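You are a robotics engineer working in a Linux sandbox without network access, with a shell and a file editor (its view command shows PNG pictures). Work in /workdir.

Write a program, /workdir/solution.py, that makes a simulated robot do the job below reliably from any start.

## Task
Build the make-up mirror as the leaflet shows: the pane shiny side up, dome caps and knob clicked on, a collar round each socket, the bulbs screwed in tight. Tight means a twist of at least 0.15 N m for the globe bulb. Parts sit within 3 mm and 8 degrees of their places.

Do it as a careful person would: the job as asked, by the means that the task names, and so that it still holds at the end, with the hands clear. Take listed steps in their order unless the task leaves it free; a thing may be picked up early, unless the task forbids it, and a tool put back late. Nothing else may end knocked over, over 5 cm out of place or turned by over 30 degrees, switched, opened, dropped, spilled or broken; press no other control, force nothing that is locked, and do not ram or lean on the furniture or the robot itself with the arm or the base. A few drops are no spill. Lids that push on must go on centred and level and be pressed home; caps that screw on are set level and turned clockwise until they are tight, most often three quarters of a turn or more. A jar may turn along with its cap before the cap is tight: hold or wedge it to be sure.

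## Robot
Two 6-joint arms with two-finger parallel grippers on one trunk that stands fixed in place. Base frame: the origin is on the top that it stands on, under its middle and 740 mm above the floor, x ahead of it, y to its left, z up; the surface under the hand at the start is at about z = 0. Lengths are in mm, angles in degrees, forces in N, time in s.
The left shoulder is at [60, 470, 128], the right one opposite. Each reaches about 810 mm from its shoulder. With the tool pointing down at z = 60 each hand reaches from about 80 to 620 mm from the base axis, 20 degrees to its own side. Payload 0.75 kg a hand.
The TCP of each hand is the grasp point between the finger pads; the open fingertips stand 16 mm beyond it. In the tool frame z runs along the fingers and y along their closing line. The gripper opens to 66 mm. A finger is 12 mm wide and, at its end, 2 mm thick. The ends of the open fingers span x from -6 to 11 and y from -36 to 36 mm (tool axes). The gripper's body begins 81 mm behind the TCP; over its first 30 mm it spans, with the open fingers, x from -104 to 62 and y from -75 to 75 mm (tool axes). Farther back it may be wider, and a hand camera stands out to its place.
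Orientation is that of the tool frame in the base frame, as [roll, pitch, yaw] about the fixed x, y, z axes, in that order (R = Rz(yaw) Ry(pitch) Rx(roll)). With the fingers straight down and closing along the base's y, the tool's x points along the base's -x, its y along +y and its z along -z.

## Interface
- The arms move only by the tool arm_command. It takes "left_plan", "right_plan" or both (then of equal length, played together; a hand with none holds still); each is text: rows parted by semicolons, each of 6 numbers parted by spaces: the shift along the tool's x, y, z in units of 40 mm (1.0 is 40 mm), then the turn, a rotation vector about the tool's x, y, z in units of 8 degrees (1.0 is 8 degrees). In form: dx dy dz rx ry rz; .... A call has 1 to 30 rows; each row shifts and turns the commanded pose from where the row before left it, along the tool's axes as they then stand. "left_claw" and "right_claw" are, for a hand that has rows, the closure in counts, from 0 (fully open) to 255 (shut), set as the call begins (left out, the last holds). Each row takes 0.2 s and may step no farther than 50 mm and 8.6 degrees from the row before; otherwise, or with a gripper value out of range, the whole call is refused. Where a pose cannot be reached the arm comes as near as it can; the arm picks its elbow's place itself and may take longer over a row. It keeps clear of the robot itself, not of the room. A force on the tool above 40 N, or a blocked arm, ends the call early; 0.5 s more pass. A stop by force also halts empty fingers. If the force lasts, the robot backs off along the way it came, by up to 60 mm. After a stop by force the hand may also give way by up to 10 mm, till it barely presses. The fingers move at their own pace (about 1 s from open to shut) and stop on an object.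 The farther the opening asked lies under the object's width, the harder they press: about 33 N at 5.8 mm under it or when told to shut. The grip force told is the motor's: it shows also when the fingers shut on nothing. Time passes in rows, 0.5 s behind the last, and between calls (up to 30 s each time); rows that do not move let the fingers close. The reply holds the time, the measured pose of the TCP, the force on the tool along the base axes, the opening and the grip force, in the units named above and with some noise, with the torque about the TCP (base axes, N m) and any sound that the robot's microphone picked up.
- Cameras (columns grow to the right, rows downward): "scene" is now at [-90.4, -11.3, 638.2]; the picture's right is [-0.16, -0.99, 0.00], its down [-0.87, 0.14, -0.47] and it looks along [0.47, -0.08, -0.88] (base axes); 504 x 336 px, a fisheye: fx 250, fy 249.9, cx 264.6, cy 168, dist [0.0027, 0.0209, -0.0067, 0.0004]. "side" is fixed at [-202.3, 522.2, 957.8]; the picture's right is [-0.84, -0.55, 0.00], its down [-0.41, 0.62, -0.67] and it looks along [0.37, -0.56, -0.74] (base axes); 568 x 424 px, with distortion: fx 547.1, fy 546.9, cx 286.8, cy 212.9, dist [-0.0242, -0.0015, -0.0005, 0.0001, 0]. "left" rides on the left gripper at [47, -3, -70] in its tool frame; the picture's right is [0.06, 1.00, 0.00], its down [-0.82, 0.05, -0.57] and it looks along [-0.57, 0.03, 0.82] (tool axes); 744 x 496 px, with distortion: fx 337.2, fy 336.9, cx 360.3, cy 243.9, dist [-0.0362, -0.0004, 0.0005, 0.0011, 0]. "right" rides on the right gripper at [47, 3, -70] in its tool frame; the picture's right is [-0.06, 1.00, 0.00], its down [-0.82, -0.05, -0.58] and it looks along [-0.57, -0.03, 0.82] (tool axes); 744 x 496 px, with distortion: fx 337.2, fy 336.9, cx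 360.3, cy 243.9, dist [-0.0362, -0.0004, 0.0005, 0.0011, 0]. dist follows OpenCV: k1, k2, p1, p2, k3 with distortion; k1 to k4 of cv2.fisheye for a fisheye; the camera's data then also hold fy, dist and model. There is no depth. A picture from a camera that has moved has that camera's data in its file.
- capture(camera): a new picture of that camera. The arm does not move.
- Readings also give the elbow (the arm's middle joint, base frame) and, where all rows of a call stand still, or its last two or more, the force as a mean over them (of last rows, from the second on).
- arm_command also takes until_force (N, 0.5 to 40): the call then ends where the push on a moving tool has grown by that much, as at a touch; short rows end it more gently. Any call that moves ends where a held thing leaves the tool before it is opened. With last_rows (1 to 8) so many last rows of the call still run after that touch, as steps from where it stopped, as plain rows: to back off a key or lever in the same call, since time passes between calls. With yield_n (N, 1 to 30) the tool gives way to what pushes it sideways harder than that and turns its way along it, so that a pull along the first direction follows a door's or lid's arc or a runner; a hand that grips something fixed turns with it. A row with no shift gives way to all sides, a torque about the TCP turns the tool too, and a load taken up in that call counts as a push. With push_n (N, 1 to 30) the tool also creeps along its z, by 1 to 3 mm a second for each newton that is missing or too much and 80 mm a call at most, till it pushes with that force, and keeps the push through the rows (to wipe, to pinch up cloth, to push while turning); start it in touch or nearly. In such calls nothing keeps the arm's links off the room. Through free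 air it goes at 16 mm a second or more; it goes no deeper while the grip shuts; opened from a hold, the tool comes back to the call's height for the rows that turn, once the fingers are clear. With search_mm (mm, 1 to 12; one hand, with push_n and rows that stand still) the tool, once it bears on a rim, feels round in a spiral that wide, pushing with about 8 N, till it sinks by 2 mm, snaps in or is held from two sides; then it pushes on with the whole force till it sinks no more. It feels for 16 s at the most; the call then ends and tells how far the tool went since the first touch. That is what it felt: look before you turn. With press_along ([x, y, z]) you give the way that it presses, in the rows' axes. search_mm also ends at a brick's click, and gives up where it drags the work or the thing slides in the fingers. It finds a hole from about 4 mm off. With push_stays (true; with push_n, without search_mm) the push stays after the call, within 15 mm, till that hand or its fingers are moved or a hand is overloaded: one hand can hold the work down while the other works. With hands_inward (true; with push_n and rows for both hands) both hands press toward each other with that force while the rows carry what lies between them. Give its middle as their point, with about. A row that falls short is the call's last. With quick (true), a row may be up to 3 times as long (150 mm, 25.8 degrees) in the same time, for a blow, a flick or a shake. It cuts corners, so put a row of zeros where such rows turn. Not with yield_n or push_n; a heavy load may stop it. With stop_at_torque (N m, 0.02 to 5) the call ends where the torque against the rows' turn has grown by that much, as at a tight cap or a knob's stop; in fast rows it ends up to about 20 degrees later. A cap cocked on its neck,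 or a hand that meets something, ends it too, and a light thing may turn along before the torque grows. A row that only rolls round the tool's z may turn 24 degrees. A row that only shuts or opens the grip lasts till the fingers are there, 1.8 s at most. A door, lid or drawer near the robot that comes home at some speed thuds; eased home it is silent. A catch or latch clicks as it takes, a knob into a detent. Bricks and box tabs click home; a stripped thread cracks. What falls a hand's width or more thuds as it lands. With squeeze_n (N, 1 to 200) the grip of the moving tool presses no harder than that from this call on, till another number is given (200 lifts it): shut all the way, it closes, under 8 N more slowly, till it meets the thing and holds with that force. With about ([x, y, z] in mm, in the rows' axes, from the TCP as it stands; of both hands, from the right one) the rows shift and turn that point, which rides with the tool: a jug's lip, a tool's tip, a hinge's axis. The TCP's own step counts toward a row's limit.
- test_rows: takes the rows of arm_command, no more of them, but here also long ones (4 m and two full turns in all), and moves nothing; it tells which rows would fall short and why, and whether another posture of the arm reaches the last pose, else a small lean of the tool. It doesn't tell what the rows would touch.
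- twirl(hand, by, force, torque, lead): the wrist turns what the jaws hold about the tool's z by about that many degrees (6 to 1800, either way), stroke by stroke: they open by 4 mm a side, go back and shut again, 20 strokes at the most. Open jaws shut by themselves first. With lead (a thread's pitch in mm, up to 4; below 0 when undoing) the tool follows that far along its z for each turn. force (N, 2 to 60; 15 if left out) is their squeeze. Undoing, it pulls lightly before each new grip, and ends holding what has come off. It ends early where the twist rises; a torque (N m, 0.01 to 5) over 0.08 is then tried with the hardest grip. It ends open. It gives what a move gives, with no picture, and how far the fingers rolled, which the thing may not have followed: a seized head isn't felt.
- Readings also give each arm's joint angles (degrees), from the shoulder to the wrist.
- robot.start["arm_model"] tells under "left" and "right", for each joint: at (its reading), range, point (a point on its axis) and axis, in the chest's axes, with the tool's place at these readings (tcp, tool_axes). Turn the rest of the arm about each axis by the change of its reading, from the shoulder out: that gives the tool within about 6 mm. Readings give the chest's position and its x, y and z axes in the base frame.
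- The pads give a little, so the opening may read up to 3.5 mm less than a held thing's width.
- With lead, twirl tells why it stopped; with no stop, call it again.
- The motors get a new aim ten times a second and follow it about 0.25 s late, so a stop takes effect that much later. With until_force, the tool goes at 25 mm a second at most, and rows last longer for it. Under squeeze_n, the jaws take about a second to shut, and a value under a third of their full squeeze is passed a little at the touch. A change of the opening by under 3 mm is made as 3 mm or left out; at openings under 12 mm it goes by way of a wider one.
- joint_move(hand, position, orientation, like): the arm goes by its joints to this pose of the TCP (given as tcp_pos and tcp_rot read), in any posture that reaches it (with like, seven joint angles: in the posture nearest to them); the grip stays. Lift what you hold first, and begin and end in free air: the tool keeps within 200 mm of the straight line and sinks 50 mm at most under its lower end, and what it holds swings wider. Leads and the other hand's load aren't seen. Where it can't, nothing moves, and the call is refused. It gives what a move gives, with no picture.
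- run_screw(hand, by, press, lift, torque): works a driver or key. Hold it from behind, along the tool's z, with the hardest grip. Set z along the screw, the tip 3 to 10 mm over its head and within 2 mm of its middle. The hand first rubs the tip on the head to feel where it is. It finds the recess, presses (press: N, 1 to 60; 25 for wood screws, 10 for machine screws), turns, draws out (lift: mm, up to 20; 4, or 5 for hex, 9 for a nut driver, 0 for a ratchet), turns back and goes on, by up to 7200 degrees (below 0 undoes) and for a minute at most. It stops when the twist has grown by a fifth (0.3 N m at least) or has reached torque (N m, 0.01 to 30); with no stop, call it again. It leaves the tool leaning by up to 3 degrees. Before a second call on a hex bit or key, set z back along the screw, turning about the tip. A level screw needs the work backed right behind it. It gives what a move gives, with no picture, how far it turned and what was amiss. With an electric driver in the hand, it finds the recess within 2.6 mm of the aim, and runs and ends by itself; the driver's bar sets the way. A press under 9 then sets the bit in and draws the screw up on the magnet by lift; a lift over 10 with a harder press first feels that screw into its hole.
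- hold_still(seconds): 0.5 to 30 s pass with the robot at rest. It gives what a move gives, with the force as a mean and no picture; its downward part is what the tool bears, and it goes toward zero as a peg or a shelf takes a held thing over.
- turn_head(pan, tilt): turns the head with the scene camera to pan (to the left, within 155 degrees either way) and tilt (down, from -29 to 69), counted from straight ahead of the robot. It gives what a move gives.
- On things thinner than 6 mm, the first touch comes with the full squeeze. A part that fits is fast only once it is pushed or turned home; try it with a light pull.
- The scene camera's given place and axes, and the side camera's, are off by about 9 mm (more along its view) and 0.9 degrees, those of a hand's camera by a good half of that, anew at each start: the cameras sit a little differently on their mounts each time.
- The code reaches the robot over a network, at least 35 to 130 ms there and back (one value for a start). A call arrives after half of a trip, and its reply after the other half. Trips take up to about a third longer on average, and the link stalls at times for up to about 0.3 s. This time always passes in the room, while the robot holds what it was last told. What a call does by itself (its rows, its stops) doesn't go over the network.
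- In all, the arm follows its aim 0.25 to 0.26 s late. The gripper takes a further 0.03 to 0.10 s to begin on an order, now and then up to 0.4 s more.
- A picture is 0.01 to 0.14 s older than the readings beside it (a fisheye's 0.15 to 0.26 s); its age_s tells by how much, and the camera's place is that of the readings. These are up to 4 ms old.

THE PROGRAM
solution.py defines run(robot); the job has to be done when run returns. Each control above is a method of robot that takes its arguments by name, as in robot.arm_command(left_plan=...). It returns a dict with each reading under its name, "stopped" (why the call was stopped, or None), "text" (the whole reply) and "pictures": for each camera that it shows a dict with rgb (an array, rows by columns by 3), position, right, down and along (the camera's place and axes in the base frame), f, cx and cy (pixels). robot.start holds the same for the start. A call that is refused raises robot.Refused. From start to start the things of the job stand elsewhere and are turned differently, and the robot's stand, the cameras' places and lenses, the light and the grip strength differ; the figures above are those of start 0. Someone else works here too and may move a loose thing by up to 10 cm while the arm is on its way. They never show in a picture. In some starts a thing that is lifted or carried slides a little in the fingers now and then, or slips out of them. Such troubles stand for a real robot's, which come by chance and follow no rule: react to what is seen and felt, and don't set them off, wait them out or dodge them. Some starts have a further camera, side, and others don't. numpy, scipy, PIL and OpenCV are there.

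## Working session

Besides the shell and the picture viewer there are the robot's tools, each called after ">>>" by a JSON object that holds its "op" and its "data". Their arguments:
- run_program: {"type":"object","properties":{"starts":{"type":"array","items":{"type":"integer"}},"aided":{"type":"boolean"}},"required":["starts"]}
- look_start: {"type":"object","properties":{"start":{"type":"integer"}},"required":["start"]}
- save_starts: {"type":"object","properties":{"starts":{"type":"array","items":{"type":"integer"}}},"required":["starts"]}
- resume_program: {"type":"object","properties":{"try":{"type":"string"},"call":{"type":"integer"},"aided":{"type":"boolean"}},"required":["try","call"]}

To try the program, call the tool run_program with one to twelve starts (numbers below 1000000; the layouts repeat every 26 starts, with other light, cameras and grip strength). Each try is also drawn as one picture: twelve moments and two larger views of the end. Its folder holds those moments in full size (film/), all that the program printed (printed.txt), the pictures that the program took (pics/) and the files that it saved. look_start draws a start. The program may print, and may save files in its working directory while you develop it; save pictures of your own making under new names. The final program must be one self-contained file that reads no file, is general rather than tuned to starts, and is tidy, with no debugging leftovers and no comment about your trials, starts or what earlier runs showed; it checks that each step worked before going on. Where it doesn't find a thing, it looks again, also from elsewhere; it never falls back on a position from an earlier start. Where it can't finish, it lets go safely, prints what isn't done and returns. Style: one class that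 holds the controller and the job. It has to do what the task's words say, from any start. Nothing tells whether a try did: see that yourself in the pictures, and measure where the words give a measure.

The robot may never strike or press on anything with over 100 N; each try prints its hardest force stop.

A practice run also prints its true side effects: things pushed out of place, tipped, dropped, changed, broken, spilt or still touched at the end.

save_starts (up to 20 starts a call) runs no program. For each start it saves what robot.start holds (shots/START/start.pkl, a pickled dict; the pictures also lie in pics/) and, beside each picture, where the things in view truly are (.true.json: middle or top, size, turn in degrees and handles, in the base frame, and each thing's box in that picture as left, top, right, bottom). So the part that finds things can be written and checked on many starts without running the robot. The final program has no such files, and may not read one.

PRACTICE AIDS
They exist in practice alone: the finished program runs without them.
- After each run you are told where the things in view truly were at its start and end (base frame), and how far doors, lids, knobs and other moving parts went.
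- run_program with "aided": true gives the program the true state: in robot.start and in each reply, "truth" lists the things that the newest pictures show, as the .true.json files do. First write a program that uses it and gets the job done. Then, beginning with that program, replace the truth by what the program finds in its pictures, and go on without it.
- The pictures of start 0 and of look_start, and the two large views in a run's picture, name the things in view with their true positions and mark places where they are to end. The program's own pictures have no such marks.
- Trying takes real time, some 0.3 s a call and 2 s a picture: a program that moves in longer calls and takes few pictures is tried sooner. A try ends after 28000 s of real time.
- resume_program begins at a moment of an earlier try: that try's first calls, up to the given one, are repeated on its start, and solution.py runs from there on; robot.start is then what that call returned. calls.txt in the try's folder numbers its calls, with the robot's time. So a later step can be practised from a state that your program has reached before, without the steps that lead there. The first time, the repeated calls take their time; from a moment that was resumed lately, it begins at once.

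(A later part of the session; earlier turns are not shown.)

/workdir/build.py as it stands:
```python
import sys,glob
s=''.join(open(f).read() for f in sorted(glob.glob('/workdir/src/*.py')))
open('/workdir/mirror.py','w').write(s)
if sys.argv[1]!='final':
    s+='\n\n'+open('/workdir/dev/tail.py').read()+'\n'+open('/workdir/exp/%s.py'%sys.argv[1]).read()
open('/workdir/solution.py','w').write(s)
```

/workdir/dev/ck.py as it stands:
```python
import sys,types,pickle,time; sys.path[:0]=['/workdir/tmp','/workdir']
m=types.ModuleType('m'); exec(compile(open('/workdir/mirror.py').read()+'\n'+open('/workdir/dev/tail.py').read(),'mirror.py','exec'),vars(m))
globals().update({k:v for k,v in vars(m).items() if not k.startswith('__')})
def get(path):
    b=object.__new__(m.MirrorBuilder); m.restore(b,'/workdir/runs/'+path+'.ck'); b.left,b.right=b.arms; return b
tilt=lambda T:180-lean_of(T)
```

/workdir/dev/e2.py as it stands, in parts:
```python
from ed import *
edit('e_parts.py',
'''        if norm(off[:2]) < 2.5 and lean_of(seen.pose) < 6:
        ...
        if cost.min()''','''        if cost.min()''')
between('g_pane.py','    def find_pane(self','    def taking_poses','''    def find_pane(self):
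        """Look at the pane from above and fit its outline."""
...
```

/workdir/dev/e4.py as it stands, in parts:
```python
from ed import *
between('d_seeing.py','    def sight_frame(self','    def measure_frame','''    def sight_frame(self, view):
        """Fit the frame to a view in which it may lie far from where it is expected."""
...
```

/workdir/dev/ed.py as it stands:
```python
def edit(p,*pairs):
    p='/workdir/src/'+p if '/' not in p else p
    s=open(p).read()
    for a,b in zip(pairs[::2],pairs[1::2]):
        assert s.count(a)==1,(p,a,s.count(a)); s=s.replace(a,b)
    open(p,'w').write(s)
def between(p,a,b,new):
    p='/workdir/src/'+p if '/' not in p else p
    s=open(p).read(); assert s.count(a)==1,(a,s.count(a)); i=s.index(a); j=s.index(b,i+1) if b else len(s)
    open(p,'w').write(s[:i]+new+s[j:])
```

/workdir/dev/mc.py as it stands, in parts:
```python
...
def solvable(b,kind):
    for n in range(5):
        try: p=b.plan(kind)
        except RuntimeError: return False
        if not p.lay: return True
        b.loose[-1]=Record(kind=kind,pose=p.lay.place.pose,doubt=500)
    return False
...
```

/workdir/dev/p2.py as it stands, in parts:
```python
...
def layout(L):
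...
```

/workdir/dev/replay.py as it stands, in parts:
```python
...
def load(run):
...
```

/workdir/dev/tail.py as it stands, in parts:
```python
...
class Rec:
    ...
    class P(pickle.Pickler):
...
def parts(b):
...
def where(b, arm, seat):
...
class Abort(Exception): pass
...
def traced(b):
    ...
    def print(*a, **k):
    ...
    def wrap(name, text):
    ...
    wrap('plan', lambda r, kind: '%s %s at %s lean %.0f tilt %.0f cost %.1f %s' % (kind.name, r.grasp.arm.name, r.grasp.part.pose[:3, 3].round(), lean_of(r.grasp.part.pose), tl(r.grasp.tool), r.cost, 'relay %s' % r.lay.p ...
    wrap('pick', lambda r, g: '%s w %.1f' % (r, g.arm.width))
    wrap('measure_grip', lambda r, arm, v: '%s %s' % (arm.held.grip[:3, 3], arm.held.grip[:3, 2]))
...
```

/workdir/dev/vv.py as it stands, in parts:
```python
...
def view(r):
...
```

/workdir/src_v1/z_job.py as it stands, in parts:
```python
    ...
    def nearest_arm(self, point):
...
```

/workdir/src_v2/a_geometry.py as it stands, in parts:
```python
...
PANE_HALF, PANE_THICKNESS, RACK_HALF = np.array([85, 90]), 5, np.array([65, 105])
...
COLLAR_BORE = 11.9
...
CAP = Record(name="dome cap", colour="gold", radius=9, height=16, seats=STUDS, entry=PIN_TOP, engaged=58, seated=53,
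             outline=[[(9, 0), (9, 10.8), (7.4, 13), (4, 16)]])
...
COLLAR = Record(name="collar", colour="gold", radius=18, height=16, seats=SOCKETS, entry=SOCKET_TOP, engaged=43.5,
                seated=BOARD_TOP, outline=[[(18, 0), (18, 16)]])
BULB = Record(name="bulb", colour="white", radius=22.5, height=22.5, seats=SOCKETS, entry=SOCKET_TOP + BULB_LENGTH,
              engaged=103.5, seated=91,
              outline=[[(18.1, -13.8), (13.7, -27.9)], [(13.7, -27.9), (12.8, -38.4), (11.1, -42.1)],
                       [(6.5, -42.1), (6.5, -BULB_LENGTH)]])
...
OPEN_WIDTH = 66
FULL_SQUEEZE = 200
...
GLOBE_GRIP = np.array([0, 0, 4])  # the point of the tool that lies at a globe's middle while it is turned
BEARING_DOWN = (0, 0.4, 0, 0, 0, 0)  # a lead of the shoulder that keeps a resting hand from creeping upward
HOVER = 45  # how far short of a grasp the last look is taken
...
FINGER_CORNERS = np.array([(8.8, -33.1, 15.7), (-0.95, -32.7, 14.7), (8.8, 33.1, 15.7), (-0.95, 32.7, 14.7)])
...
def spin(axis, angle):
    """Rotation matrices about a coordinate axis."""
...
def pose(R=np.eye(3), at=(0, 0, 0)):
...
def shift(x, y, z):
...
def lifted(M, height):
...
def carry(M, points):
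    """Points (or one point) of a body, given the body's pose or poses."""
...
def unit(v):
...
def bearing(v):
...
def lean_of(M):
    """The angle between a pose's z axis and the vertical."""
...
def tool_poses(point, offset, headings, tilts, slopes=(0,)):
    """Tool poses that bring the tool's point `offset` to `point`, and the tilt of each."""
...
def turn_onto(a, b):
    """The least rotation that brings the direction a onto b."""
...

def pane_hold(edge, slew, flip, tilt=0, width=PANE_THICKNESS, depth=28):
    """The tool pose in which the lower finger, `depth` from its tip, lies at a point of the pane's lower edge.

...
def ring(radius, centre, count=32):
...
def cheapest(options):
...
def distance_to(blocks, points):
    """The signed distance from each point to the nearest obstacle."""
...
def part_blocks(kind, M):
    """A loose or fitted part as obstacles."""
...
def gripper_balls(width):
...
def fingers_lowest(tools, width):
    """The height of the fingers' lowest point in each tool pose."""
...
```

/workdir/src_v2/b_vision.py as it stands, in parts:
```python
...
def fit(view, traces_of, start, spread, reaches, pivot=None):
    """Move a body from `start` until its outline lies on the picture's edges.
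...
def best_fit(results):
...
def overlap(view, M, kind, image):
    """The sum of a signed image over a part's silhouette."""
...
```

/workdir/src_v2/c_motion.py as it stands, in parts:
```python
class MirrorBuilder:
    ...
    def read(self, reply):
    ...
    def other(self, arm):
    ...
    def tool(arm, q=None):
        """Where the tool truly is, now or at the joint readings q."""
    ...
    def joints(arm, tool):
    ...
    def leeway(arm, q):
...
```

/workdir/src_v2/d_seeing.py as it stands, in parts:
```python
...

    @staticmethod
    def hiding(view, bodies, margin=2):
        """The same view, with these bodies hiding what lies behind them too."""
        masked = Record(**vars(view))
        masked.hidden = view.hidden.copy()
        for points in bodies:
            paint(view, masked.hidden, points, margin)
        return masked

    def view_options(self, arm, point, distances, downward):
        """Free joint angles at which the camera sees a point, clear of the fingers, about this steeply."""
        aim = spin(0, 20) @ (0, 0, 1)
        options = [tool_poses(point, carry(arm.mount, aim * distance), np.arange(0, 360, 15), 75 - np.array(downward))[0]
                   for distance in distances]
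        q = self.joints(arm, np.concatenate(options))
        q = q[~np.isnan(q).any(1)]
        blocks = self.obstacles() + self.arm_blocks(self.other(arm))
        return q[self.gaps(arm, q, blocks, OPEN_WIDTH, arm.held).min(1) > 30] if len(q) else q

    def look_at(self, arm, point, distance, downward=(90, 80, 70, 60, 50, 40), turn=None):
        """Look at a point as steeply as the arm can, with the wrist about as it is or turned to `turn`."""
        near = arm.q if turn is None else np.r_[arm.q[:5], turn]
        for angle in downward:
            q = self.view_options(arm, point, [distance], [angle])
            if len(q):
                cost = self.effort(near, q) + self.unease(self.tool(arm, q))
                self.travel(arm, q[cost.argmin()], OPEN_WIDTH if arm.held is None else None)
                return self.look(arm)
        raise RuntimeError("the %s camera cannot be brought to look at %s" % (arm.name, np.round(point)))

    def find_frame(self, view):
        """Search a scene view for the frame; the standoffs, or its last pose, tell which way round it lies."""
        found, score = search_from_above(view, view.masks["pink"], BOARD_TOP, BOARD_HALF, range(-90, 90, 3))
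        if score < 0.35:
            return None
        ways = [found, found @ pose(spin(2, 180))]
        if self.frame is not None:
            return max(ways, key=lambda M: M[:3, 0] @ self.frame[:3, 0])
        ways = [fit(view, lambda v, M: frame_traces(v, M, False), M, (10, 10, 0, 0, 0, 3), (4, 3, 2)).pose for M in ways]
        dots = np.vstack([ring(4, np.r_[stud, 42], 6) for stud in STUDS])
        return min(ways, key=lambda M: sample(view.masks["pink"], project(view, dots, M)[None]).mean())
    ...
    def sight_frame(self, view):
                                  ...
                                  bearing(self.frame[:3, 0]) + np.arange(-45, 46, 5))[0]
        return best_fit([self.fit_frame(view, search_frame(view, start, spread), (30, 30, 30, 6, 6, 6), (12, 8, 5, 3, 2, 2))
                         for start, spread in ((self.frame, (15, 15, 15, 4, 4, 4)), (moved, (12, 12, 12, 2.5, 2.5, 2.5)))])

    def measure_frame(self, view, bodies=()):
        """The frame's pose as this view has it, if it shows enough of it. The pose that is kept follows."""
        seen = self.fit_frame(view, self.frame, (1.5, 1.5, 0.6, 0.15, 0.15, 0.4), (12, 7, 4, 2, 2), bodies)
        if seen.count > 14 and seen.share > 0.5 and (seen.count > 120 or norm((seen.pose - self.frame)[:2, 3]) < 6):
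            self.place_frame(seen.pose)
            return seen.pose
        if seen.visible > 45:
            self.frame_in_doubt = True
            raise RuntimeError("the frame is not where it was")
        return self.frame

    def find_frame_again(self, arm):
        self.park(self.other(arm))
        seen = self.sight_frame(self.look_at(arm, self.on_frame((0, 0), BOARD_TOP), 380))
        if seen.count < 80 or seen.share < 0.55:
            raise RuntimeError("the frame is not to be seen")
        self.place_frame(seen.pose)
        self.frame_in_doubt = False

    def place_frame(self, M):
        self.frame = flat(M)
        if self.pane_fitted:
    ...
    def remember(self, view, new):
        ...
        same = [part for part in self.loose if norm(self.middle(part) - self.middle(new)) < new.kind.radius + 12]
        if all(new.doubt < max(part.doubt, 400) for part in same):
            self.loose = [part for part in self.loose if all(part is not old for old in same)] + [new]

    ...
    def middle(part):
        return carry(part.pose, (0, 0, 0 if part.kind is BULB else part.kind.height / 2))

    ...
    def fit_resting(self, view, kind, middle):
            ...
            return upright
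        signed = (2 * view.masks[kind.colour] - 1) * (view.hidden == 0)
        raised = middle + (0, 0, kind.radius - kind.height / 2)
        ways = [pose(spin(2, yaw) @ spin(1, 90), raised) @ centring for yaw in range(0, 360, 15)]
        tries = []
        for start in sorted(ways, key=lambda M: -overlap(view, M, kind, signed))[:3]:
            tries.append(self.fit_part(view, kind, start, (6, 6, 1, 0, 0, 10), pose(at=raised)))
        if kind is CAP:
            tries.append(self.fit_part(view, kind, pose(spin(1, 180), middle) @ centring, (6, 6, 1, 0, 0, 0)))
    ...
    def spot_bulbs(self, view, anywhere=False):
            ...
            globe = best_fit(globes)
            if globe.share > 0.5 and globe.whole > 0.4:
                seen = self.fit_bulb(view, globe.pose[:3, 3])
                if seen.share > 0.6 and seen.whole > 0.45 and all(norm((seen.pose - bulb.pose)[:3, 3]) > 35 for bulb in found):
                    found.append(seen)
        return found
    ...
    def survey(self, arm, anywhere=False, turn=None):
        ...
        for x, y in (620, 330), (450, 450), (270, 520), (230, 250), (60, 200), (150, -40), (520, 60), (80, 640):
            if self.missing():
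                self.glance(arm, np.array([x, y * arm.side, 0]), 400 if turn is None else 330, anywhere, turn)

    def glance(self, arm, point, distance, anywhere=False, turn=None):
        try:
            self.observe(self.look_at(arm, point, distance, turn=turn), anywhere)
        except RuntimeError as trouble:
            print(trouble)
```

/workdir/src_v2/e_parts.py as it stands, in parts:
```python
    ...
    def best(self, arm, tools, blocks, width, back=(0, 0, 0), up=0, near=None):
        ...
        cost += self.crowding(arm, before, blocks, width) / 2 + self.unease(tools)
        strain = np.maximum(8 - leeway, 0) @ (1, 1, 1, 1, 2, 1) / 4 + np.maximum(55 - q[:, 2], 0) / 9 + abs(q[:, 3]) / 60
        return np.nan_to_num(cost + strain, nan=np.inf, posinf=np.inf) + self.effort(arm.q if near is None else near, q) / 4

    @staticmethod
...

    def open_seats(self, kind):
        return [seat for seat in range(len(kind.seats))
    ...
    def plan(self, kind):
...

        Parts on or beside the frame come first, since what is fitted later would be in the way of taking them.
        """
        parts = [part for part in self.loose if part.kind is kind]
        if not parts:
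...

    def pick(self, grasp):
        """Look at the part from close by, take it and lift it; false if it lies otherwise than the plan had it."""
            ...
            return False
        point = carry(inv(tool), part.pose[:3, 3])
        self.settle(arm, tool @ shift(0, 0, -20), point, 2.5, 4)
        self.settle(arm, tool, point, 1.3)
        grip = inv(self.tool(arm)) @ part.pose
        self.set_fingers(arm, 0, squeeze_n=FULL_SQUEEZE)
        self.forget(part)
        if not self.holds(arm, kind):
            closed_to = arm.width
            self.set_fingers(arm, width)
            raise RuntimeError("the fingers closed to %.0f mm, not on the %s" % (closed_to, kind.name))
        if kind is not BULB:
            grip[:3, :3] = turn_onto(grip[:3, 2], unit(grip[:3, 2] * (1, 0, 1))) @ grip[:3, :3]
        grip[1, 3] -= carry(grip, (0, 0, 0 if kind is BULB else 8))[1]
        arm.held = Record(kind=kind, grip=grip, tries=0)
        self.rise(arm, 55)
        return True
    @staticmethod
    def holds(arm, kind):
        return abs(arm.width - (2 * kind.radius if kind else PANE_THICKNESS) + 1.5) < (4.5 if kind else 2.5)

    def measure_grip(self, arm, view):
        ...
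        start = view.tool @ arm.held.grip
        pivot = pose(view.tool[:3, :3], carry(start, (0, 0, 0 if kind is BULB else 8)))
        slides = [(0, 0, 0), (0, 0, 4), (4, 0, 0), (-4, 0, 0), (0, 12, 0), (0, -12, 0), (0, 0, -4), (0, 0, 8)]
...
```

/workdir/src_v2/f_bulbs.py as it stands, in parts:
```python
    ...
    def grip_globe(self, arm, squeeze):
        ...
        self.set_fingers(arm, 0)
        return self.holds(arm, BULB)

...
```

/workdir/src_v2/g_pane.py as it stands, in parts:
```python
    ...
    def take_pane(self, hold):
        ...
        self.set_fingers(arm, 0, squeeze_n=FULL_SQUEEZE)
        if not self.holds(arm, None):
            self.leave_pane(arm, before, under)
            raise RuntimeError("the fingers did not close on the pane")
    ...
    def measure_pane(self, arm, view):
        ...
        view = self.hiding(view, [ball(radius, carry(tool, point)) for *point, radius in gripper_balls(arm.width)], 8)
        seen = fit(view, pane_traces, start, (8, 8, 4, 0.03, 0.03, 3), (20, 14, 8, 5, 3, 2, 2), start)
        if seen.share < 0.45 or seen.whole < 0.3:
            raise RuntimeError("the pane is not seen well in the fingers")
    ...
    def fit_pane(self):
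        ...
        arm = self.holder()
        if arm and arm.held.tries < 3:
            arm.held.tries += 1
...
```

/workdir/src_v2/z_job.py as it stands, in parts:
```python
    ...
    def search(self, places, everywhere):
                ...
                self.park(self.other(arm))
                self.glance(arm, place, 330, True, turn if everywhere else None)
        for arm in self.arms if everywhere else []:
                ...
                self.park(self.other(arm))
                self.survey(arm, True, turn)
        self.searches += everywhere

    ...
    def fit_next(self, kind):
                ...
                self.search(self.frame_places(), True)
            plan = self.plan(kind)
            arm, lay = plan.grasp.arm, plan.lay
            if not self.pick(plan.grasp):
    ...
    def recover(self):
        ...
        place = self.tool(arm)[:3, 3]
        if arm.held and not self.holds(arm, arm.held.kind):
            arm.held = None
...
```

```bash
cd /workdir/dev; export OMP_NUM_THREADS=1; cat > e1.py <<'EOF'
from ed import *
edit('a_geometry.py',
'''def pane_hold(edge''','''def centre(kind, M):
    """The middle of a part, or of a bulb's globe."""
    return carry(M, (0, 0, 0 if kind is BULB else kind.height / 2))


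def squared(kind, grip):
    """A part's pose in the tool once the fingers have centred it and laid their pads on its sides or its ends."""
    axis, middle = grip[:3, 2], centre(kind, grip) * (1, 0, 1)
    onto = axis if kind is BULB else unit(axis * ((0, 1, 0) if abs(axis[1]) > 0.7 else (1, 0, 1)))
    turned = pose(turn_onto(axis, onto) @ grip[:3, :3])
    return pose(at=middle - centre(kind, turned)) @ turned


def span(kind, grip):
    """How thick a held thing is between the fingers."""
    if kind is None:
        return PANE_THICKNESS
    return kind.height if kind is not BULB and abs(grip[1, 2]) > 0.7 else 2 * kind.radius


def pane_hold(edge''')
between('e_parts.py','    @staticmethod\n    def grasp_poses','    def open_seats','''    @staticmethod
    def grasp_poses(part, width, cramped):
        """Tool poses that hold a part between the fingertips, and the tilt of each; more of them where it is cramped."""
        kind, upright, facing = part.kind, part.pose[2, 2], bearing(part.pose[:3, 2])
        headings, tilts = facing + np.arange(0, 360, 5 if cramped else 10), np.arange(-56, 57, 8)
        if kind is BULB:
            return tool_poses(part.pose[:3, 3], (3.8, 0, 7), headings, tilts, (0, -15, 15, -30, 30) if cramped else (0,))
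        if abs(upright) < 0.85:
            middle = carry(part.pose, (0, 0, 9.5))
            headings = facing + np.add.outer((0, 90, 180, 270), (0, -12, 12, -24, 24) if cramped else (0, -15, 15)).ravel()
            tools, tilts = tool_poses(middle, (3.8, 0, 11.7), headings, tilts, (0, -12, 12, -22, 22) if cramped else (0,))
            tools[:, 2, 3] += np.maximum(middle[2] - kind.radius + 1.5 - fingers_lowest(tools, width), 0)
            return tools, tilts
        foot = carry(part.pose, (0, 0, kind.height * (upright < 0)))
        tools, tilts = tool_poses(foot, (3.8, 0, 11.7), headings, tilts, (0, -10, 10) if cramped else (0,))
        tools[:, 2, 3] += foot[2] + (3 if kind is COLLAR or cramped else 4.5) - fingers_lowest(tools, width)
        return tools, tilts

    def grasps(self, arm, part, to_fit, cramped=False):
        """The best grasp at each tilt, as records of cost, tool pose, opening and the part's pose in the tool."""
        kind = part.kind
        width = min(2 * kind.radius + (20 if not cramped else 9 if abs(part.pose[2, 2]) > 0.85 else 11), OPEN_WIDTH)
        tools, tilts = self.grasp_poses(part, width, cramped)
        base = -(inv(tools) @ part.pose)[:, :3, 2]
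        blocks, extra, askew = self.obstacles(skip=part), abs(tilts) / (12 if kind is COLLAR else 25), abs(base[:, 1])
        if kind is BULB:
            blocks += part_blocks(BULB, part.pose)[1:]
            slant = np.degrees(np.arctan2(base[:, 0], base[:, 2]))
            extra = np.where(askew < (0.55 if cramped else 0.35), extra, np.inf)
            if to_fit or lean_of(part.pose) < 30:
                extra = np.where((slant > 26) & (slant < 60) & (askew < 0.35), abs(slant - 38) / 8 + 8 * askew, np.inf)
        else:
            extra += np.where(askew < 0.7, 4 * askew, 2 + 4 * np.sqrt(1 - np.minimum(askew, 1) ** 2))
            extra[to_fit & ((base[:, 2] < 0.45) | (askew > 0.7))] = np.inf
        cost = np.full(len(tools), np.inf)
        tried = np.isfinite(extra)
        if tried.any():
            cost[tried] = extra[tried] + self.best(arm, tools[tried], blocks, width, (0, 0, -HOVER))
            cost[np.isnan(self.joints(arm, lifted(tools, 25))).any(1)] = np.inf
        picks = [np.where(tilts == tilt, cost, np.inf).argmin() for tilt in set(tilts[np.isfinite(cost)])]
        return sorted((Record(arm=arm, part=part, cost=cost[i], tool=tools[i], width=width,
                              grip=squared(kind, inv(tools[i]) @ part.pose)) for i in picks), key=lambda grasp: grasp.cost)

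''')
edit('e_parts.py',
'''np.maximum(55 - q[:, 2], 0) / 9 + abs(q[:, 3]) / 60
''','''abs(q[:, 3]) / 60
        strain += np.maximum(55 - q[:, 2], 0) / 9 + np.maximum(41 - q[:, 2], 0) / 2
''',
'''        grip = inv(self.tool(arm)) @ part.pose
        self.set_fingers(arm, 0, squeeze_n=FULL_SQUEEZE)
        self.forget(part)
        if not self.holds(arm, kind):''','''        held = Record(kind=kind, grip=squared(kind, inv(self.tool(arm)) @ part.pose), tries=0)
        self.set_fingers(arm, 0, squeeze_n=FULL_SQUEEZE)
        self.forget(part)
        if not self.holds(arm, span(kind, held.grip)):''',
'''        if kind is not BULB:
            grip[:3, :3] = turn_onto(grip[:3, 2], unit(grip[:3, 2] * (1, 0, 1))) @ grip[:3, :3]
        grip[1, 3] -= carry(grip, (0, 0, 0 if kind is BULB else 8))[1]
        arm.held = Record(kind=kind, grip=grip, tries=0)
''','''        arm.held = held
''',
'''    def holds(arm, kind):
        return abs(arm.width - (2 * kind.radius if kind else PANE_THICKNESS) + 1.5) < (4.5 if kind else 2.5)
''','''    def holds(arm, size=None):
        """Whether the fingers have stopped on a thing of this size, or else on what the hand is taken to hold."""
        size = size or span(arm.held.kind, arm.held.grip)
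        return abs(arm.width - size + 1.5) < min(size / 2, 4.5)
''',
'''        if not self.holds(arm, kind):
            raise RuntimeError("the %s has slipped out"''','''        if not self.holds(arm):
            raise RuntimeError("the %s has slipped out"''',
'carry(start, (0, 0, 0 if kind is BULB else 8)))','centre(kind, start))')
edit('f_bulbs.py','self.holds(arm, BULB)','self.holds(arm, 2 * BULB.radius)')
edit('g_pane.py','''        if not self.holds(arm, None):
            self.leave''','''        if not self.holds(arm, PANE_THICKNESS):
            self.leave''','self.holds(arm, None)','self.holds(arm)')
edit('z_job.py','self.holds(arm, arm.held.kind)','self.holds(arm)')
edit('d_seeing.py','return carry(part.pose, (0, 0, 0 if part.kind is BULB else part.kind.height / 2))','return centre(part.kind, part.pose)',
'''            if globe.share > 0.5 and globe.whole > 0.4:
                seen = self.fit_bulb(view, globe.pose[:3, 3])
                if seen.share > 0.6 and seen.whole > 0.45 and all(norm((seen.pose - bulb.pose)[:3, 3]) > 35 for bulb in found):
''','''            if globe.share > 0.45 and globe.whole > 0.28:
                seen = self.fit_bulb(view, globe.pose[:3, 3])
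                clear = seen.share > (0.6 if globe.whole > 0.4 and globe.share > 0.5 else 0.78) and seen.whole > 0.45
                if clear and all(norm((seen.pose - bulb.pose)[:3, 3]) > 35 for bulb in found):
''')
EOF
python e1.py; cd ..; python build.py full; cd dev; (python mc.py 240 1 dk > ../tmp/mc1.txt &  python mc.py 240 2 cb > ../tmp/mc2.txt; wait); cat ../tmp/mc1.txt ../tmp/mc2.txt
```

```text
('dome cap', 'side') 2 / 61 86:L21(59,344)r1 150:L15(40,370)r6
('dome cap', 'top') 2 / 41 120:L9(175,97)r27 220:L8(213,218)r1
('dome cap', 'up') 0 / 18 
('knob', 'side') 2 / 65 107:L15(-38,131)r49 121:L8(204,139)r1
('knob', 'top') 1 / 35 53:L4(170,230)r19
('knob', 'up') 0 / 18 
423.10491943359375
('bulb', 'lie') 3 / 120 135:L0(653,-360)r5 169:L3(67,5)r0 215:L9(136,-352)r0
('collar', 'side') 0 / 29 
('collar', 'up') 0 / 91 
239.76919865608215
```

```bash
cd /workdir/dev; export OMP_NUM_THREADS=1; cat > e2.py <<'EOF'
from ed import *
edit('a_geometry.py','''BEARING_DOWN =''','''HOOK_DEPTH = 4.5  # how far a fingertip dips into a collar to drag it
BEARING_DOWN =''')
edit('e_parts.py',
'''        Parts on or beside the frame come first, since what is fitted later would be in the way of taking them.
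        """''','''        Parts on or beside the frame come first, since what is fitted later would be in the way of taking them.
        None if no part can be taken where it lies.
        """''',
'''                return best
        raise RuntimeError("no way is found to take a %s and fit it" % kind.name)
''','''                return best
        return None

    def drag_plans(self, arm, part):
        """Ways to hook one tip of the open fingers into a collar, and to pull it to where it can be taken."""
        blocks, hooks = self.obstacles(skip=part), []
        mouth = carry(part.pose, (0, 0, COLLAR.height - HOOK_DEPTH))
        for side in -1, 1:
            corners = FINGER_CORNERS[FINGER_CORNERS[:, 1] * side > 0]
            for corner, tilts in zip(corners, (range(0, 65, 4), range(-64, 0, 4))):
                tools, tilts = tool_poses(mouth, corner, range(0, 360, 4), tilts, (0, -15 * side))
                cost = self.best(arm, tools, blocks, OPEN_WIDTH, up=30) + abs(tilts) / 12
                hooks += [Record(arm=arm, part=part, tip=corner, tool=tools[i], cost=cost[i]) for i in np.argsort(cost)[:3]]
        plans = []
        for way in ring(45, (0, 0, 0), 12) if cheapest(hooks) else []:
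            moved = Record(kind=COLLAR, pose=pose(at=way * (1 - COLLAR_BORE / norm(way))) @ part.pose)
            free = distance_to(blocks, np.linspace(self.middle(part), self.middle(moved) + way / 5, 5)).min() > COLLAR.radius
            for grasp in self.grasps(arm, moved, False)[:1] if free else []:
                for hook in hooks:
                    pull = self.best(arm, (pose(at=way) @ hook.tool)[None], blocks, OPEN_WIDTH, up=30)[0]
                    slipping = 6 * max(unit(way) @ -hook.tool[:3, 2], 0)
                    plans.append(Record(**dict(vars(hook), cost=hook.cost + pull + slipping + grasp.cost), way=way, moved=moved))
        return plans
''')
between('e_parts.py','    def pick(self','        point = carry(inv(tool), part.pose[:3, 3])','''    def close_in(self, plan, start, width):
        """Look at a plan's part from this pose near it; gives the part and the plan's tool pose as they are then.

        The tool pose is None if the part lies otherwise than the plan had it.
        """
        arm, planned = plan.arm, plan.part.pose
        self.park(self.other(arm))
        self.travel(arm, self.joints(arm, start), width)
        part = self.find_again(self.look(arm), plan.part)
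        tool = pose(at=(part.pose - planned)[:3, 3]) @ plan.tool
        crowding = self.crowding(arm, self.joints(arm, tool[None]), self.obstacles(skip=part), width, margin=0)[0]
        return part, tool if crowding < np.inf and part.pose[:3, 2] @ planned[:3, 2] > np.cos(np.radians(9)) else None

    def drag_out(self, kind):
        """Pull a collar that no grasp reaches into the open."""
        collars = [part for part in self.loose if part.kind is kind is COLLAR and lean_of(part.pose) < 15]
        plan = cheapest([plan for part in collars for arm in self.arms for plan in self.drag_plans(arm, part)])
        if plan is None:
            raise RuntimeError("no way is found to take a %s and fit it" % kind.name)
        arm = plan.arm
        part, tool = self.close_in(plan, lifted(plan.tool, 30), OPEN_WIDTH)
        if tool is not None:
            self.settle(arm, lifted(tool, 12), plan.tip, 2, 3)
            self.settle(arm, tool, plan.tip, 2, 1)
            self.glide(arm, pose(at=plan.way) @ tool, pace=0.2)
            self.rise(arm, 40)
            part.pose, part.doubt = plan.moved.pose, 1000
            self.glance(arm, self.middle(part), 220)

    def pick(self, grasp):
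        """Look at the part from close by, take it and lift it; false if it lies otherwise than the plan had it."""
        arm, kind, width = grasp.arm, grasp.part.kind, grasp.width
        part, tool = self.close_in(grasp, grasp.tool @ shift(0, 0, -HOVER), width)
        if tool is None:
            return False
''')
edit('z_job.py','''            plan = self.plan(kind)
''','''            for part in [part for part in self.loose if part.kind is kind is not BULB]:
                if lean_of(part.pose) > 30 and part.doubt > 280:
                    self.glance(self.nearest_arm(part.pose[:3, 3]), self.middle(part), 220)
            plan = self.plan(kind)
            if plan is None:
                return self.drag_out(kind)
''','''                self.park(self.other(arm))
                self.glance(arm, place''','''                self.glance(arm, place''',
'''            if self.missing():
                self.park(self.other(arm))
                self.survey(arm, True, turn)
''','''            self.survey(arm, True, turn)
''')
edit('d_seeing.py','''        try:
            self.observe(self.look_at(''','''        try:
            self.park(self.other(arm))
            self.observe(self.look_at(''',
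'''        signed = (2 * view.masks[kind.colour] - 1) * (view.hidden == 0)
        raised = middle + (0, 0, kind.radius - kind.height / 2)
        ways = [pose(spin(2, yaw) @ spin(1, 90), raised) @ centring for yaw in range(0, 360, 15)]
        tries = []
        for start in sorted(ways, key=lambda M: -overlap(view, M, kind, signed))[:3]:
            tries.append(self.fit_part(view, kind, start, (6, 6, 1, 0, 0, 10), pose(at=raised)))
''','''        raised = middle + (0, 0, kind.radius - kind.height / 2)
        ways = [pose(spin(2, yaw) @ spin(1, 90), raised) @ centring for yaw in range(0, 360, 20)]
        tries = [self.fit_part(view, kind, start, (6, 6, 1, 0, 0, 10), pose(at=raised)) for start in ways]
''',
'''        if all(new.doubt < max(part.doubt, 400) for part in same):
''','''        for old in same:
            if old.kind is new.kind is not BULB and old.pose[:3, 2] @ new.pose[:3, 2] < -0.7:
                start = pose(at=self.middle(new) - self.middle(old)) @ old.pose
                again = self.fit_part(view, old.kind, start, (3, 3, 1, 0, 0, 5), pose(at=self.middle(new)))
                new.pose = again.pose if again.share > new.share - 0.08 else new.pose
        if all(new.doubt < max(part.doubt, 400) for part in same):
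''')
edit('g_pane.py','''        seen = fit(view, pane_traces, start, (8, 8, 4, 0.03, 0.03, 3), (20, 14, 8, 5, 3, 2, 2), start)
''','''        seen = best_fit([fit(view, pane_traces, start, (8, 8, 4, 0.03, 0.03, 3), reaches, start)
                         for reaches in ((20, 14, 8, 5, 3, 2, 2), (9, 6, 4, 3, 2, 2), (4, 3, 2, 2))])
''','arm.held.tries < 3','arm.held.tries < 5')
EOF
python e2.py; cd ..; python build.py full; cd dev; sed -i 's/        except RuntimeError: return False\n//' mc.py; python - <<'EOF'
import re
s=open('mc.py').read().replace("        if not p.lay: return True","        if p is None: return False\n        if not p.lay: return True"); open('mc.py','w').write(s)
s=open('p2.py').read().replace("            try: p=b.plan(kind)\n            except RuntimeError:\n","            p=b.plan(kind)\n            if p is None:\n"); open('p2.py','w').write(s)
s=open('tail.py').read().replace("    wrap('pick',","    wrap('drag_out', lambda r, kind: parts(b)); wrap('glance', lambda r, arm, p, d, *a, **k: '%s %s' % (d, parts(b) if d < 300 else ''))\n    wrap('pick',"); open('tail.py','w').write(s)
EOF
cat > d12.py <<'EOF'
from p2 import *
b=layout(18); b.pane_fitted=True; b.place_frame(b.frame)
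print(parts(b))
b.loose=[p for p in b.loose if p.kind is BULB or p.kind is COLLAR and p.pose[0,3]<0]
for a in b.arms: a.q=a.home.copy()
c=[p for p in b.loose if p.kind is COLLAR][0]; c0=c.pose.copy()
for d in (0,0),(6,0),(-6,0),(0,6),(0,-6),(-6,-6),(-12,-12):
    c.pose=shift(*d,0)@c0
    t=time.time(); pl=b.plan(COLLAR); P=sorted([p for a in b.arms for p in b.drag_plans(a,c)],key=lambda p:p.cost)
    print(d,pl and pl.cost,len(P),round(time.time()-t,1))
    for p in P[:2]: print('  ',p.arm.name,round(p.cost,1),p.tip,p.way,'z',p.tool[:3,2].round(2),'y',p.tool[:3,1].round(2),b.joints(p.arm,p.tool))
b=get('023_start84/abort'); p=b.plan(CAP); print(p.cost,p.grasp.arm.name,tilt(p.grasp.tool),p.grasp.grip[:3,2],p.lay and p.lay.place.pose[:3,3])
EOF
python d12.py
```

```text
bulb(605,-380,21|71) bulb(407,-255,66|4) bulb(299,-542,21|68) bulb(208,-338,21|69) bulb(498,-367,22|94) bulb(2,-121,23|68) coll(207,-224,-1) coll(263,-248,-1) coll(408,-542,-0) coll(116,-325,-1) coll(183,-447,-0) coll(-37,-347,0) dome(435,410,0) dome(232,228,-0) dome(246,352,-0) dome(162,248,-0) knob(82,62,-0)
(0, 0) None 24 0.1
   right 28.2 [ 8.8 33.1 15.7] [22.5 39.   0. ] z [-0.8 -0.3 -0.5] y [ 0.4 -0.9  0. ] [  74.7   13.5  144.8   46.2   73.3 -164.9]
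   right 29.7 [ 8.8 33.1 15.7] [39.  22.5  0. ] z [-0.8 -0.3 -0.5] y [ 0.4 -0.9  0. ] [  74.7   13.5  144.8   46.2   73.3 -164.9]
(6, 0) None 24 0.1
   right 26.9 [ 8.8 33.1 15.7] [22.5 39.   0. ] z [-0.8 -0.3 -0.6] y [ 0.4 -0.9  0. ] [  74.9   10.1  145.5   44.5   71.3 -162.5]
   right 27.2 [ 8.8 33.1 15.7] [39.  22.5  0. ] z [-0.8 -0.3 -0.6] y [ 0.4 -0.9  0. ] [  74.9   10.1  145.5   44.5   71.3 -162.5]
(-6, 0) None 0 0.1
(0, 6) None 24 0.1
   right 26.8 [ 8.8 33.1 15.7] [22.5 39.   0. ] z [-0.8 -0.3 -0.6] y [ 0.3 -0.9  0. ] [  74.5    9.7  146.3   47.5   70.1 -161.7]
   right 27.2 [ 8.8 33.1 15.7] [22.5 39.   0. ] z [-0.8 -0.3 -0.5] y [ 0.3 -0.9  0. ] [  72.8   13.2  145.4   48.    72.5 -164.5]
(0, -6) None 0 0.1
(-6, -6) None 0 0.1
(-12, -12) None 0 0.1
13.51855899514455 left 16.0 [ 1.  -0.  -0.3] [530. 540.   9.]
```

>>> {"op": "save_starts", "data": {"starts": [18,44,70,96,122,148,174,200]}}

```text
shots/18: start.pkl, pics/000_scene.true.json, pics/000_right.true.json, pics/000_left.true.json, pics/000_side.true.json
shots/44: start.pkl, pics/000_scene.true.json, pics/000_right.true.json, pics/000_left.true.json, pics/000_side.true.json
shots/70: start.pkl, pics/000_scene.true.json, pics/000_right.true.json, pics/000_left.true.json, pics/000_side.true.json
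shots/96: start.pkl, pics/000_scene.true.json, pics/000_right.true.json, pics/000_left.true.json, pics/000_side.true.json
shots/122: start.pkl, pics/000_scene.true.json, pics/000_right.true.json, pics/000_left.true.json, pics/000_side.true.json
shots/148: start.pkl, pics/000_scene.true.json, pics/000_right.true.json, pics/000_left.true.json, pics/000_side.true.json
shots/174: start.pkl, pics/000_scene.true.json, pics/000_right.true.json, pics/000_left.true.json, pics/000_side.true.json
shots/200: start.pkl, pics/000_scene.true.json, pics/000_right.true.json, pics/000_left.true.json, pics/000_side.true.json
```

```bash
cd /workdir; python - <<'EOF'
import json,glob,pickle
for s in (18,44,70,96,122,148,174,200):
    seen={}
    for f in glob.glob(f'shots/{s}/pics/*.true.json'):
        d=json.load(open(f)); d=d if isinstance(d,list) else d.get('things',d)
        for t in d: seen[t['name']]=t
    st=pickle.load(open(f'shots/{s}/start.pkl','rb'))
    print(s,[(n,[round(x) for x in (t.get('middle') or t.get('top'))]) for n,t in seen.items() if ('collar' in n and (t.get('middle') or t.get('top'))[0]<60) or 'frame' in n], st['chest position'])
EOF
grep -h "calibrate right\|prepare" runs/0*_start{18,44}/trace.txt | cut -c1-420
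```

```text
[81 c45] calibrate right [-6.25 -1.71  0.68 -0.24  0.23  0.01] [ 0.   -0.2   0.27 -2.17  1.2   1.98]
[109 c60] prepare bulb(605,-380,21|71) bulb(407,-255,66|4) bulb(299,-542,21|68) bulb(208,-338,21|69) bulb(498,-367,22|94) bulb(2,-121,23|68) coll(207,-224,-1) coll(263,-248,-1) coll(408,-542,-0) coll(116,-325,-1) coll(183,-447,-0) coll(-37,-347,0) dome(435,410,0) dome(232,228,-0) dome(246,352,-0) dome(162,248,-0) knob(82,62,-0)Traceback (most recent call last):
  File "<stdin>", line 8, in <module>
TypeError: 'NoneType' object is not iterable
grep: runs/0*_start18/trace.txt: No such file or directory
```

```bash
cd /workdir; head -c 900 shots/18/pics/000_side.true.json; echo; python - <<'EOF'
import json,glob,pickle
for s in (18,44,70,96,122,148,174,200):
    seen={}
    for f in glob.glob(f'shots/{s}/pics/*.true.json'):
        d=json.load(open(f)); d=d if isinstance(d,list) else d.get('things',d)
        for t in d: seen[t['name']]=t
    st=pickle.load(open(f'shots/{s}/start.pkl','rb'))
    P=lambda t: next(v for k,v in t.items() if k in('middle','top','pos','position','center','centre'))
    try: print(s,[(n,[round(x) for x in P(t)]) for n,t in seen.items() if ('collar' in n and P(t)[0]<150) or 'frame' in n], st['chest position'])
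    except Exception as e: print(e); break
EOF
```

```text
{"time_s": 0.0, "things": [{"name": "mirror frame", "centre": [320.0, 17.0, 31.0], "size": [350.0, 260.0, 62.0], "yaw": -86.0, "tilt": 0, "foot_top_z": [0.0, 62.0], "box": [187, 167, 342, 298]}, {"name": "mirror pane", "centre": [426.0, 322.0, 33.0], "size": [170.0, 180.0, 5.0], "yaw": -98.0, "tilt": 0, "foot_top_z": [30.0, 35.0], "box": [107, 227, 196, 315]}, {"name": "socket collar", "centre": [274.0, -241.0, 8.0], "size": [36.0, 36.0, 16.0], "yaw": -168.0, "tilt": 0, "foot_top_z": [0.0, 16.0], "box": [334, 171, 346, 184]}, {"name": "socket collar", "centre": [127.0, -321.0, 8.0], "size": [36.0, 36.0, 16.0], "yaw": -85.0, "tilt": 0, "foot_top_z": [0.0, 16.0], "box": [390, 183, 404, 196]}, {"name": "socket collar", "centre": [421.0, -534.0, 8.0], "size": [36.0, 36.0, 16.0], "yaw": -86.0, "tilt": 0, "foot_top_z": [0.0, 16.0], "box": [358, 92, 370, 103]}, {"name": "socket collar", "centre
18 [('mirror frame', [320, 17, 31])] [0.1, 0.1, 128.0]
44 [('mirror frame', [320, 17, 31])] [-0.1, 0.1, 128.0]
70 [('mirror frame', [320, 17, 31])] [-0.0, 0.1, 127.9]
96 [('mirror frame', [320, 17, 31])] [-0.1, -0.1, 128.0]
122 [('mirror frame', [320, 17, 31])] [-0.1, 0.1, 127.8]
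148 [('mirror frame', [320, 17, 31])] [-0.1, 0.2, 128.1]
174 [('mirror frame', [320, 17, 31])] [-0.1, -0.0, 128.0]
200 [('mirror frame', [320, 17, 31])] [-0.3, 0.1, 127.9]
```

```bash
cd /workdir/dev; export OMP_NUM_THREADS=1; cat > d13.py <<'EOF'
from p2 import *
b=layout(18); b.pane_fitted=True; b.place_frame(b.frame)
b.loose=[p for p in b.loose if p.kind is BULB]; arm=b.right; blocks=b.obstacles(); arm.q=arm.home.copy()
for d in (0,0),(-6,-6),(-12,-12):
  mouth=np.array([-37+d[0],-347+d[1],11.5])
  for side in -1,1:
    corners = FINGER_CORNERS[FINGER_CORNERS[:, 1] * side > 0]
    for corner, T in zip(corners, (range(0, 69, 2), range(-68, 0, 2))):
      for sl in 0,15,30,45,-15:
        tools,tilts=tool_poses(mouth,corner,range(0,360,2),T,(-sl*side,))
        for up in 30,15:
          c=b.best(arm,tools,blocks,66,up=up); i=c.argmin()
          if np.isfinite(c[i]): print(d,side,corner,'sl',sl,'up',up,'n',np.isfinite(c).sum(),'c %.1f'%c[i],'t',tilts[i],tilts[np.isfinite(c)].__abs__().min(),b.joints(arm,tools[i]),'other tip z %.1f'%carry(tools[i],corner*(1,-1,1))[2])
EOF
python d13.py
```

```text
(0, 0) -1 [ -0.9 -32.7  14.7] sl 30 up 30 n 10 c 4.9 t -54 50 [ 75.2   9.8 146.9  46.   73.7 -19.1] other tip z 44.2
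(0, 0) -1 [ -0.9 -32.7  14.7] sl 30 up 15 n 10 c 4.9 t -54 50 [ 75.2   9.8 146.9  46.   73.7 -19.1] other tip z 44.2
(0, 0) -1 [ -0.9 -32.7  14.7] sl 45 up 30 n 33 c 4.7 t -50 44 [ 73.9  11.1 146.9  45.2  76.9 -38. ] other tip z 57.7
(0, 0) -1 [ -0.9 -32.7  14.7] sl 45 up 15 n 33 c 4.7 t -50 44 [ 73.9  11.1 146.9  45.2  76.9 -38. ] other tip z 57.7
(0, 0) 1 [ 8.8 33.1 15.7] sl 0 up 30 n 1 c 6.5 t 60 60 [  74.8   13.5  144.8   46.2   73.2 -164.9] other tip z 11.5
(0, 0) 1 [ 8.8 33.1 15.7] sl 0 up 15 n 1 c 6.5 t 60 60 [  74.8   13.5  144.8   46.2   73.2 -164.9] other tip z 11.5
(0, 0) 1 [ 8.8 33.1 15.7] sl 30 up 30 n 9 c 5.3 t 66 62 [ 74.7  18.3 142.4  44.1  81.9 159.3] other tip z 44.6
(0, 0) 1 [ 8.8 33.1 15.7] sl 30 up 15 n 9 c 5.3 t 66 62 [ 74.7  18.3 142.4  44.1  81.9 159.3] other tip z 44.6
(-6, -6) -1 [ -0.9 -32.7  14.7] sl 30 up 30 n 1 c 6.4 t -56 56 [ 75.2  10.5 148.2  47.5  73.7 -19.8] other tip z 44.2
(-6, -6) -1 [ -0.9 -32.7  14.7] sl 30 up 15 n 1 c 6.5 t -56 56 [ 75.2  10.5 148.2  47.5  73.7 -19.8] other tip z 44.2
(-6, -6) -1 [ -0.9 -32.7  14.7] sl 45 up 30 n 12 c 5.8 t -50 50 [ 75.   10.4 148.4  46.2  76.  -38.2] other tip z 57.7
(-6, -6) -1 [ -0.9 -32.7  14.7] sl 45 up 15 n 12 c 5.8 t -50 50 [ 75.   10.4 148.4  46.2  76.  -38.2] other tip z 57.7
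(-6, -6) 1 [ 8.8 33.1 15.7] sl 30 up 30 n 1 c 6.8 t 68 68 [ 74.6  19.1 143.7  45.4  81.7 158.3] other tip z 44.6
(-6, -6) 1 [ 8.8 33.1 15.7] sl 30 up 15 n 1 c 6.9 t 68 68 [ 74.6  19.1 143.7  45.4  81.7 158.3] other tip z 44.6
(-12, -12) -1 [ -0.9 -32.7  14.7] sl 45 up 30 n 2 c 7.5 t -56 56 [ 75.5  13.8 148.1  47.   77.6 -38.6] other tip z 57.7
(-12, -12) -1 [ -0.9 -32.7  14.7] sl 45 up 15 n 2 c 7.5 t -56 56 [ 75.5  13.8 148.1  47.   77.6 -38.6] other tip z 57.7
```

```bash
cd /workdir/dev; export OMP_NUM_THREADS=1; cat > e3.py <<'EOF'
from ed import *
between('e_parts.py','        for side in -1, 1:\n            corners','        plans = []\n        for way','''        for side, (x, tilts) in itertools.product((-1, 1), ((8.8, range(0, 65, 2)), (-1, range(-52, 0, 2)))):
            tip = np.array([x, side * (OPEN_WIDTH / 2 + 5), 15.5])
            tools, tilts = tool_poses(mouth, tip, range(0, 360, 3), tilts)
            cost = self.best(arm, tools, blocks, OPEN_WIDTH, up=30) + abs(tilts) / 12
            hooks += [Record(arm=arm, part=part, tip=tip, tool=tools[i], cost=cost[i]) for i in np.argsort(cost)[:3]]
''')
EOF
python e3.py; cd ..; python build.py full; cd dev; sed -i 's/(-6,-6),(-12,-12)/(-3,-3),(-6,-6),(-9,-9)/' d12.py; python d12.py
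```

```text
bulb(605,-380,21|71) bulb(407,-255,66|4) bulb(299,-542,21|68) bulb(208,-338,21|69) bulb(498,-367,22|94) bulb(2,-121,23|68) coll(207,-224,-1) coll(263,-248,-1) coll(408,-542,-0) coll(116,-325,-1) coll(183,-447,-0) coll(-37,-347,0) dome(435,410,0) dome(232,228,-0) dome(246,352,-0) dome(162,248,-0) knob(82,62,-0)
(0, 0) None 24 0.1
   right 27.0 [ 8.8 38.  15.5] [22.5 39.   0. ] z [-0.8 -0.3 -0.6] y [ 0.4 -0.9  0. ] [  75.4    9.7  146.3   47.4   70.1 -161.8]
   right 27.1 [ 8.8 38.  15.5] [22.5 39.   0. ] z [-0.8 -0.3 -0.5] y [ 0.4 -0.9  0. ] [  74.5   11.5  145.8   47.7   71.3 -163.2]
(6, 0) None 24 0.1
   right 26.1 [ 8.8 38.  15.5] [22.5 39.   0. ] z [-0.8 -0.3 -0.5] y [ 0.4 -0.9  0. ] [  73.1   11.6  145.5   46.5   71.8 -163.5]
   right 26.2 [ 8.8 38.  15.5] [22.5 39.   0. ] z [-0.8 -0.3 -0.5] y [ 0.4 -0.9  0. ] [  74.9   12.3  144.2   45.3   72.6 -163.4]
(-6, 0) None 12 0.1
   right 28.8 [ 8.8 38.  15.5] [22.5 39.   0. ] z [-0.8 -0.3 -0.5] y [ 0.4 -0.9  0. ] [  75.1   13.1  145.7   49.2   72.  -164.3]
   right inf [  8.8 -38.   15.5] [22.5 39.   0. ] z [ 0.  0. -1.] y [0. 1. 0.] [nan nan nan nan nan nan]
(0, 6) None 24 0.1
   right 26.1 [ 8.8 38.  15.5] [22.5 39.   0. ] z [-0.8 -0.3 -0.6] y [ 0.3 -0.9  0. ] [  74.1    9.7  146.4   48.8   69.6 -161.3]
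   right 26.3 [ 8.8 38.  15.5] [22.5 39.   0. ] z [-0.8 -0.3 -0.5] y [ 0.4 -0.9  0. ] [  74.9   12.1  144.6   47.9   71.6 -162.6]
(0, -6) None 24 0.1
   right 30.2 [ 8.8 38.  15.5] [22.5 39.   0. ] z [-0.8 -0.3 -0.5] y [ 0.4 -0.9  0. ] [  75.1   13.3  145.2   46.5   73.  -164.9]
   right 31.4 [ 8.8 38.  15.5] [39.  22.5  0. ] z [-0.8 -0.3 -0.5] y [ 0.4 -0.9  0. ] [  75.1   13.3  145.2   46.5   73.  -164.9]
(-3, -3) None 0 0.1
(-6, -6) None 0 0.1
(-9, -9) None 0 0.1
13.51855899514455 left 16.0 [ 1.  -0.  -0.3] [530. 540.   9.]
```

```bash
cd /workdir/dev; export OMP_NUM_THREADS=1; cat > d13.py <<'EOF'
from p2 import *
b=layout(18); b.pane_fitted=True; b.place_frame(b.frame)
b.loose=[p for p in b.loose if p.kind is BULB]; arm=b.right; blocks=b.obstacles(); arm.q=arm.home.copy()
for d in (0,0),(-3,-3),(-6,-6),(-9,-9):
  mouth=np.array([-37+d[0],-347+d[1],11.5])
  for sh in 5,8:
    tools,tilts=tool_poses(mouth,(8.8,33+sh,15.5),np.arange(180,230,1),range(50,69))
    q=b.joints(arm,tools); ok=(b.leeway(arm,q)>1).all(1)
    c=b.best(arm,tools,blocks,66,up=30); i=c.argmin()
    g=b.gaps(arm,q[ok],blocks,66); j=g.min(1).argmax()
    print(d,sh,'reach',ok.sum(),'free',np.isfinite(c).sum(),'tilts',set(map(int,tilts[np.isfinite(c)])),'best gap',g[j].min().round(1),'ball',g[j].argmin(),gripper_balls(66)[g[j].argmin()],q[ok][j],tilts[ok][j])
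  out=[]
  for r in 33,40,48,55:
    out.append([int(bearing(w)) for w in ring(r,(0,0,0),12) if b.grasps(arm,Record(kind=COLLAR,pose=pose(at=mouth*(1,1,0)+w)),False)])
  print(out)
EOF
python d13.py
```

```text
(0, 0) 5 reach 409 free 18 tilts {56, 57, 58, 59, 60, 61} best gap 6.1 ball 26 [ 52.   0. -79.  17.] [  75.3   12.8  144.8   47.1   72.4 -163.8] 59
(0, 0) 8 reach 399 free 27 tilts {55, 56, 57, 58, 59, 60, 61} best gap 6.9 ball 20 [-17.  60. -95.  21.] [  75.    11.7  145.4   48.    71.3 -162.9] 58
[[29, 59], [29, 59, 90], [29, 59, 90], [29, 59, 90]]
(-3, -3) 5 reach 382 free 5 tilts {59, 60, 61} best gap 4.3 ball 26 [ 52.   0. -79.  17.] [  75.5   13.3  145.3   47.7   72.6 -164.6] 60
(-3, -3) 8 reach 375 free 9 tilts {58, 59, 60, 61} best gap 4.6 ball 20 [-17.  60. -95.  21.] [  75.1   12.2  145.9   48.7   71.5 -163.7] 59
[[29, 59], [29, 59, 90], [29, 59, 90], [29, 59, 90]]
(-6, -6) 5 reach 357 free 0 tilts set() best gap 1.2 ball 20 [-17.  60. -95.  21.] [  75.    13.7  146.2   48.7   72.5 -165.5] 61
(-6, -6) 8 reach 349 free 2 tilts {61} best gap 2.5 ball 26 [ 52.   0. -79.  17.] [  75.4   13.9  145.7   49.1   72.6 -165.2] 61
[[29, 59], [29, 59], [29, 59, 90], [29, 59, 90]]
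(-9, -9) 5 reach 314 free 0 tilts set() best gap -1.1 ball 26 [ 52.   0. -79.  17.] [  75.4   15.4  146.    49.1   73.6 -166.9] 63
(-9, -9) 8 reach 320 free 0 tilts set() best gap 0.2 ball 20 [-17.  60. -95.  21.] [  75.    14.3  146.6   50.1   72.5 -166.2] 62
[[], [29, 59], [29, 59, 90], [29, 59, 90]]
```

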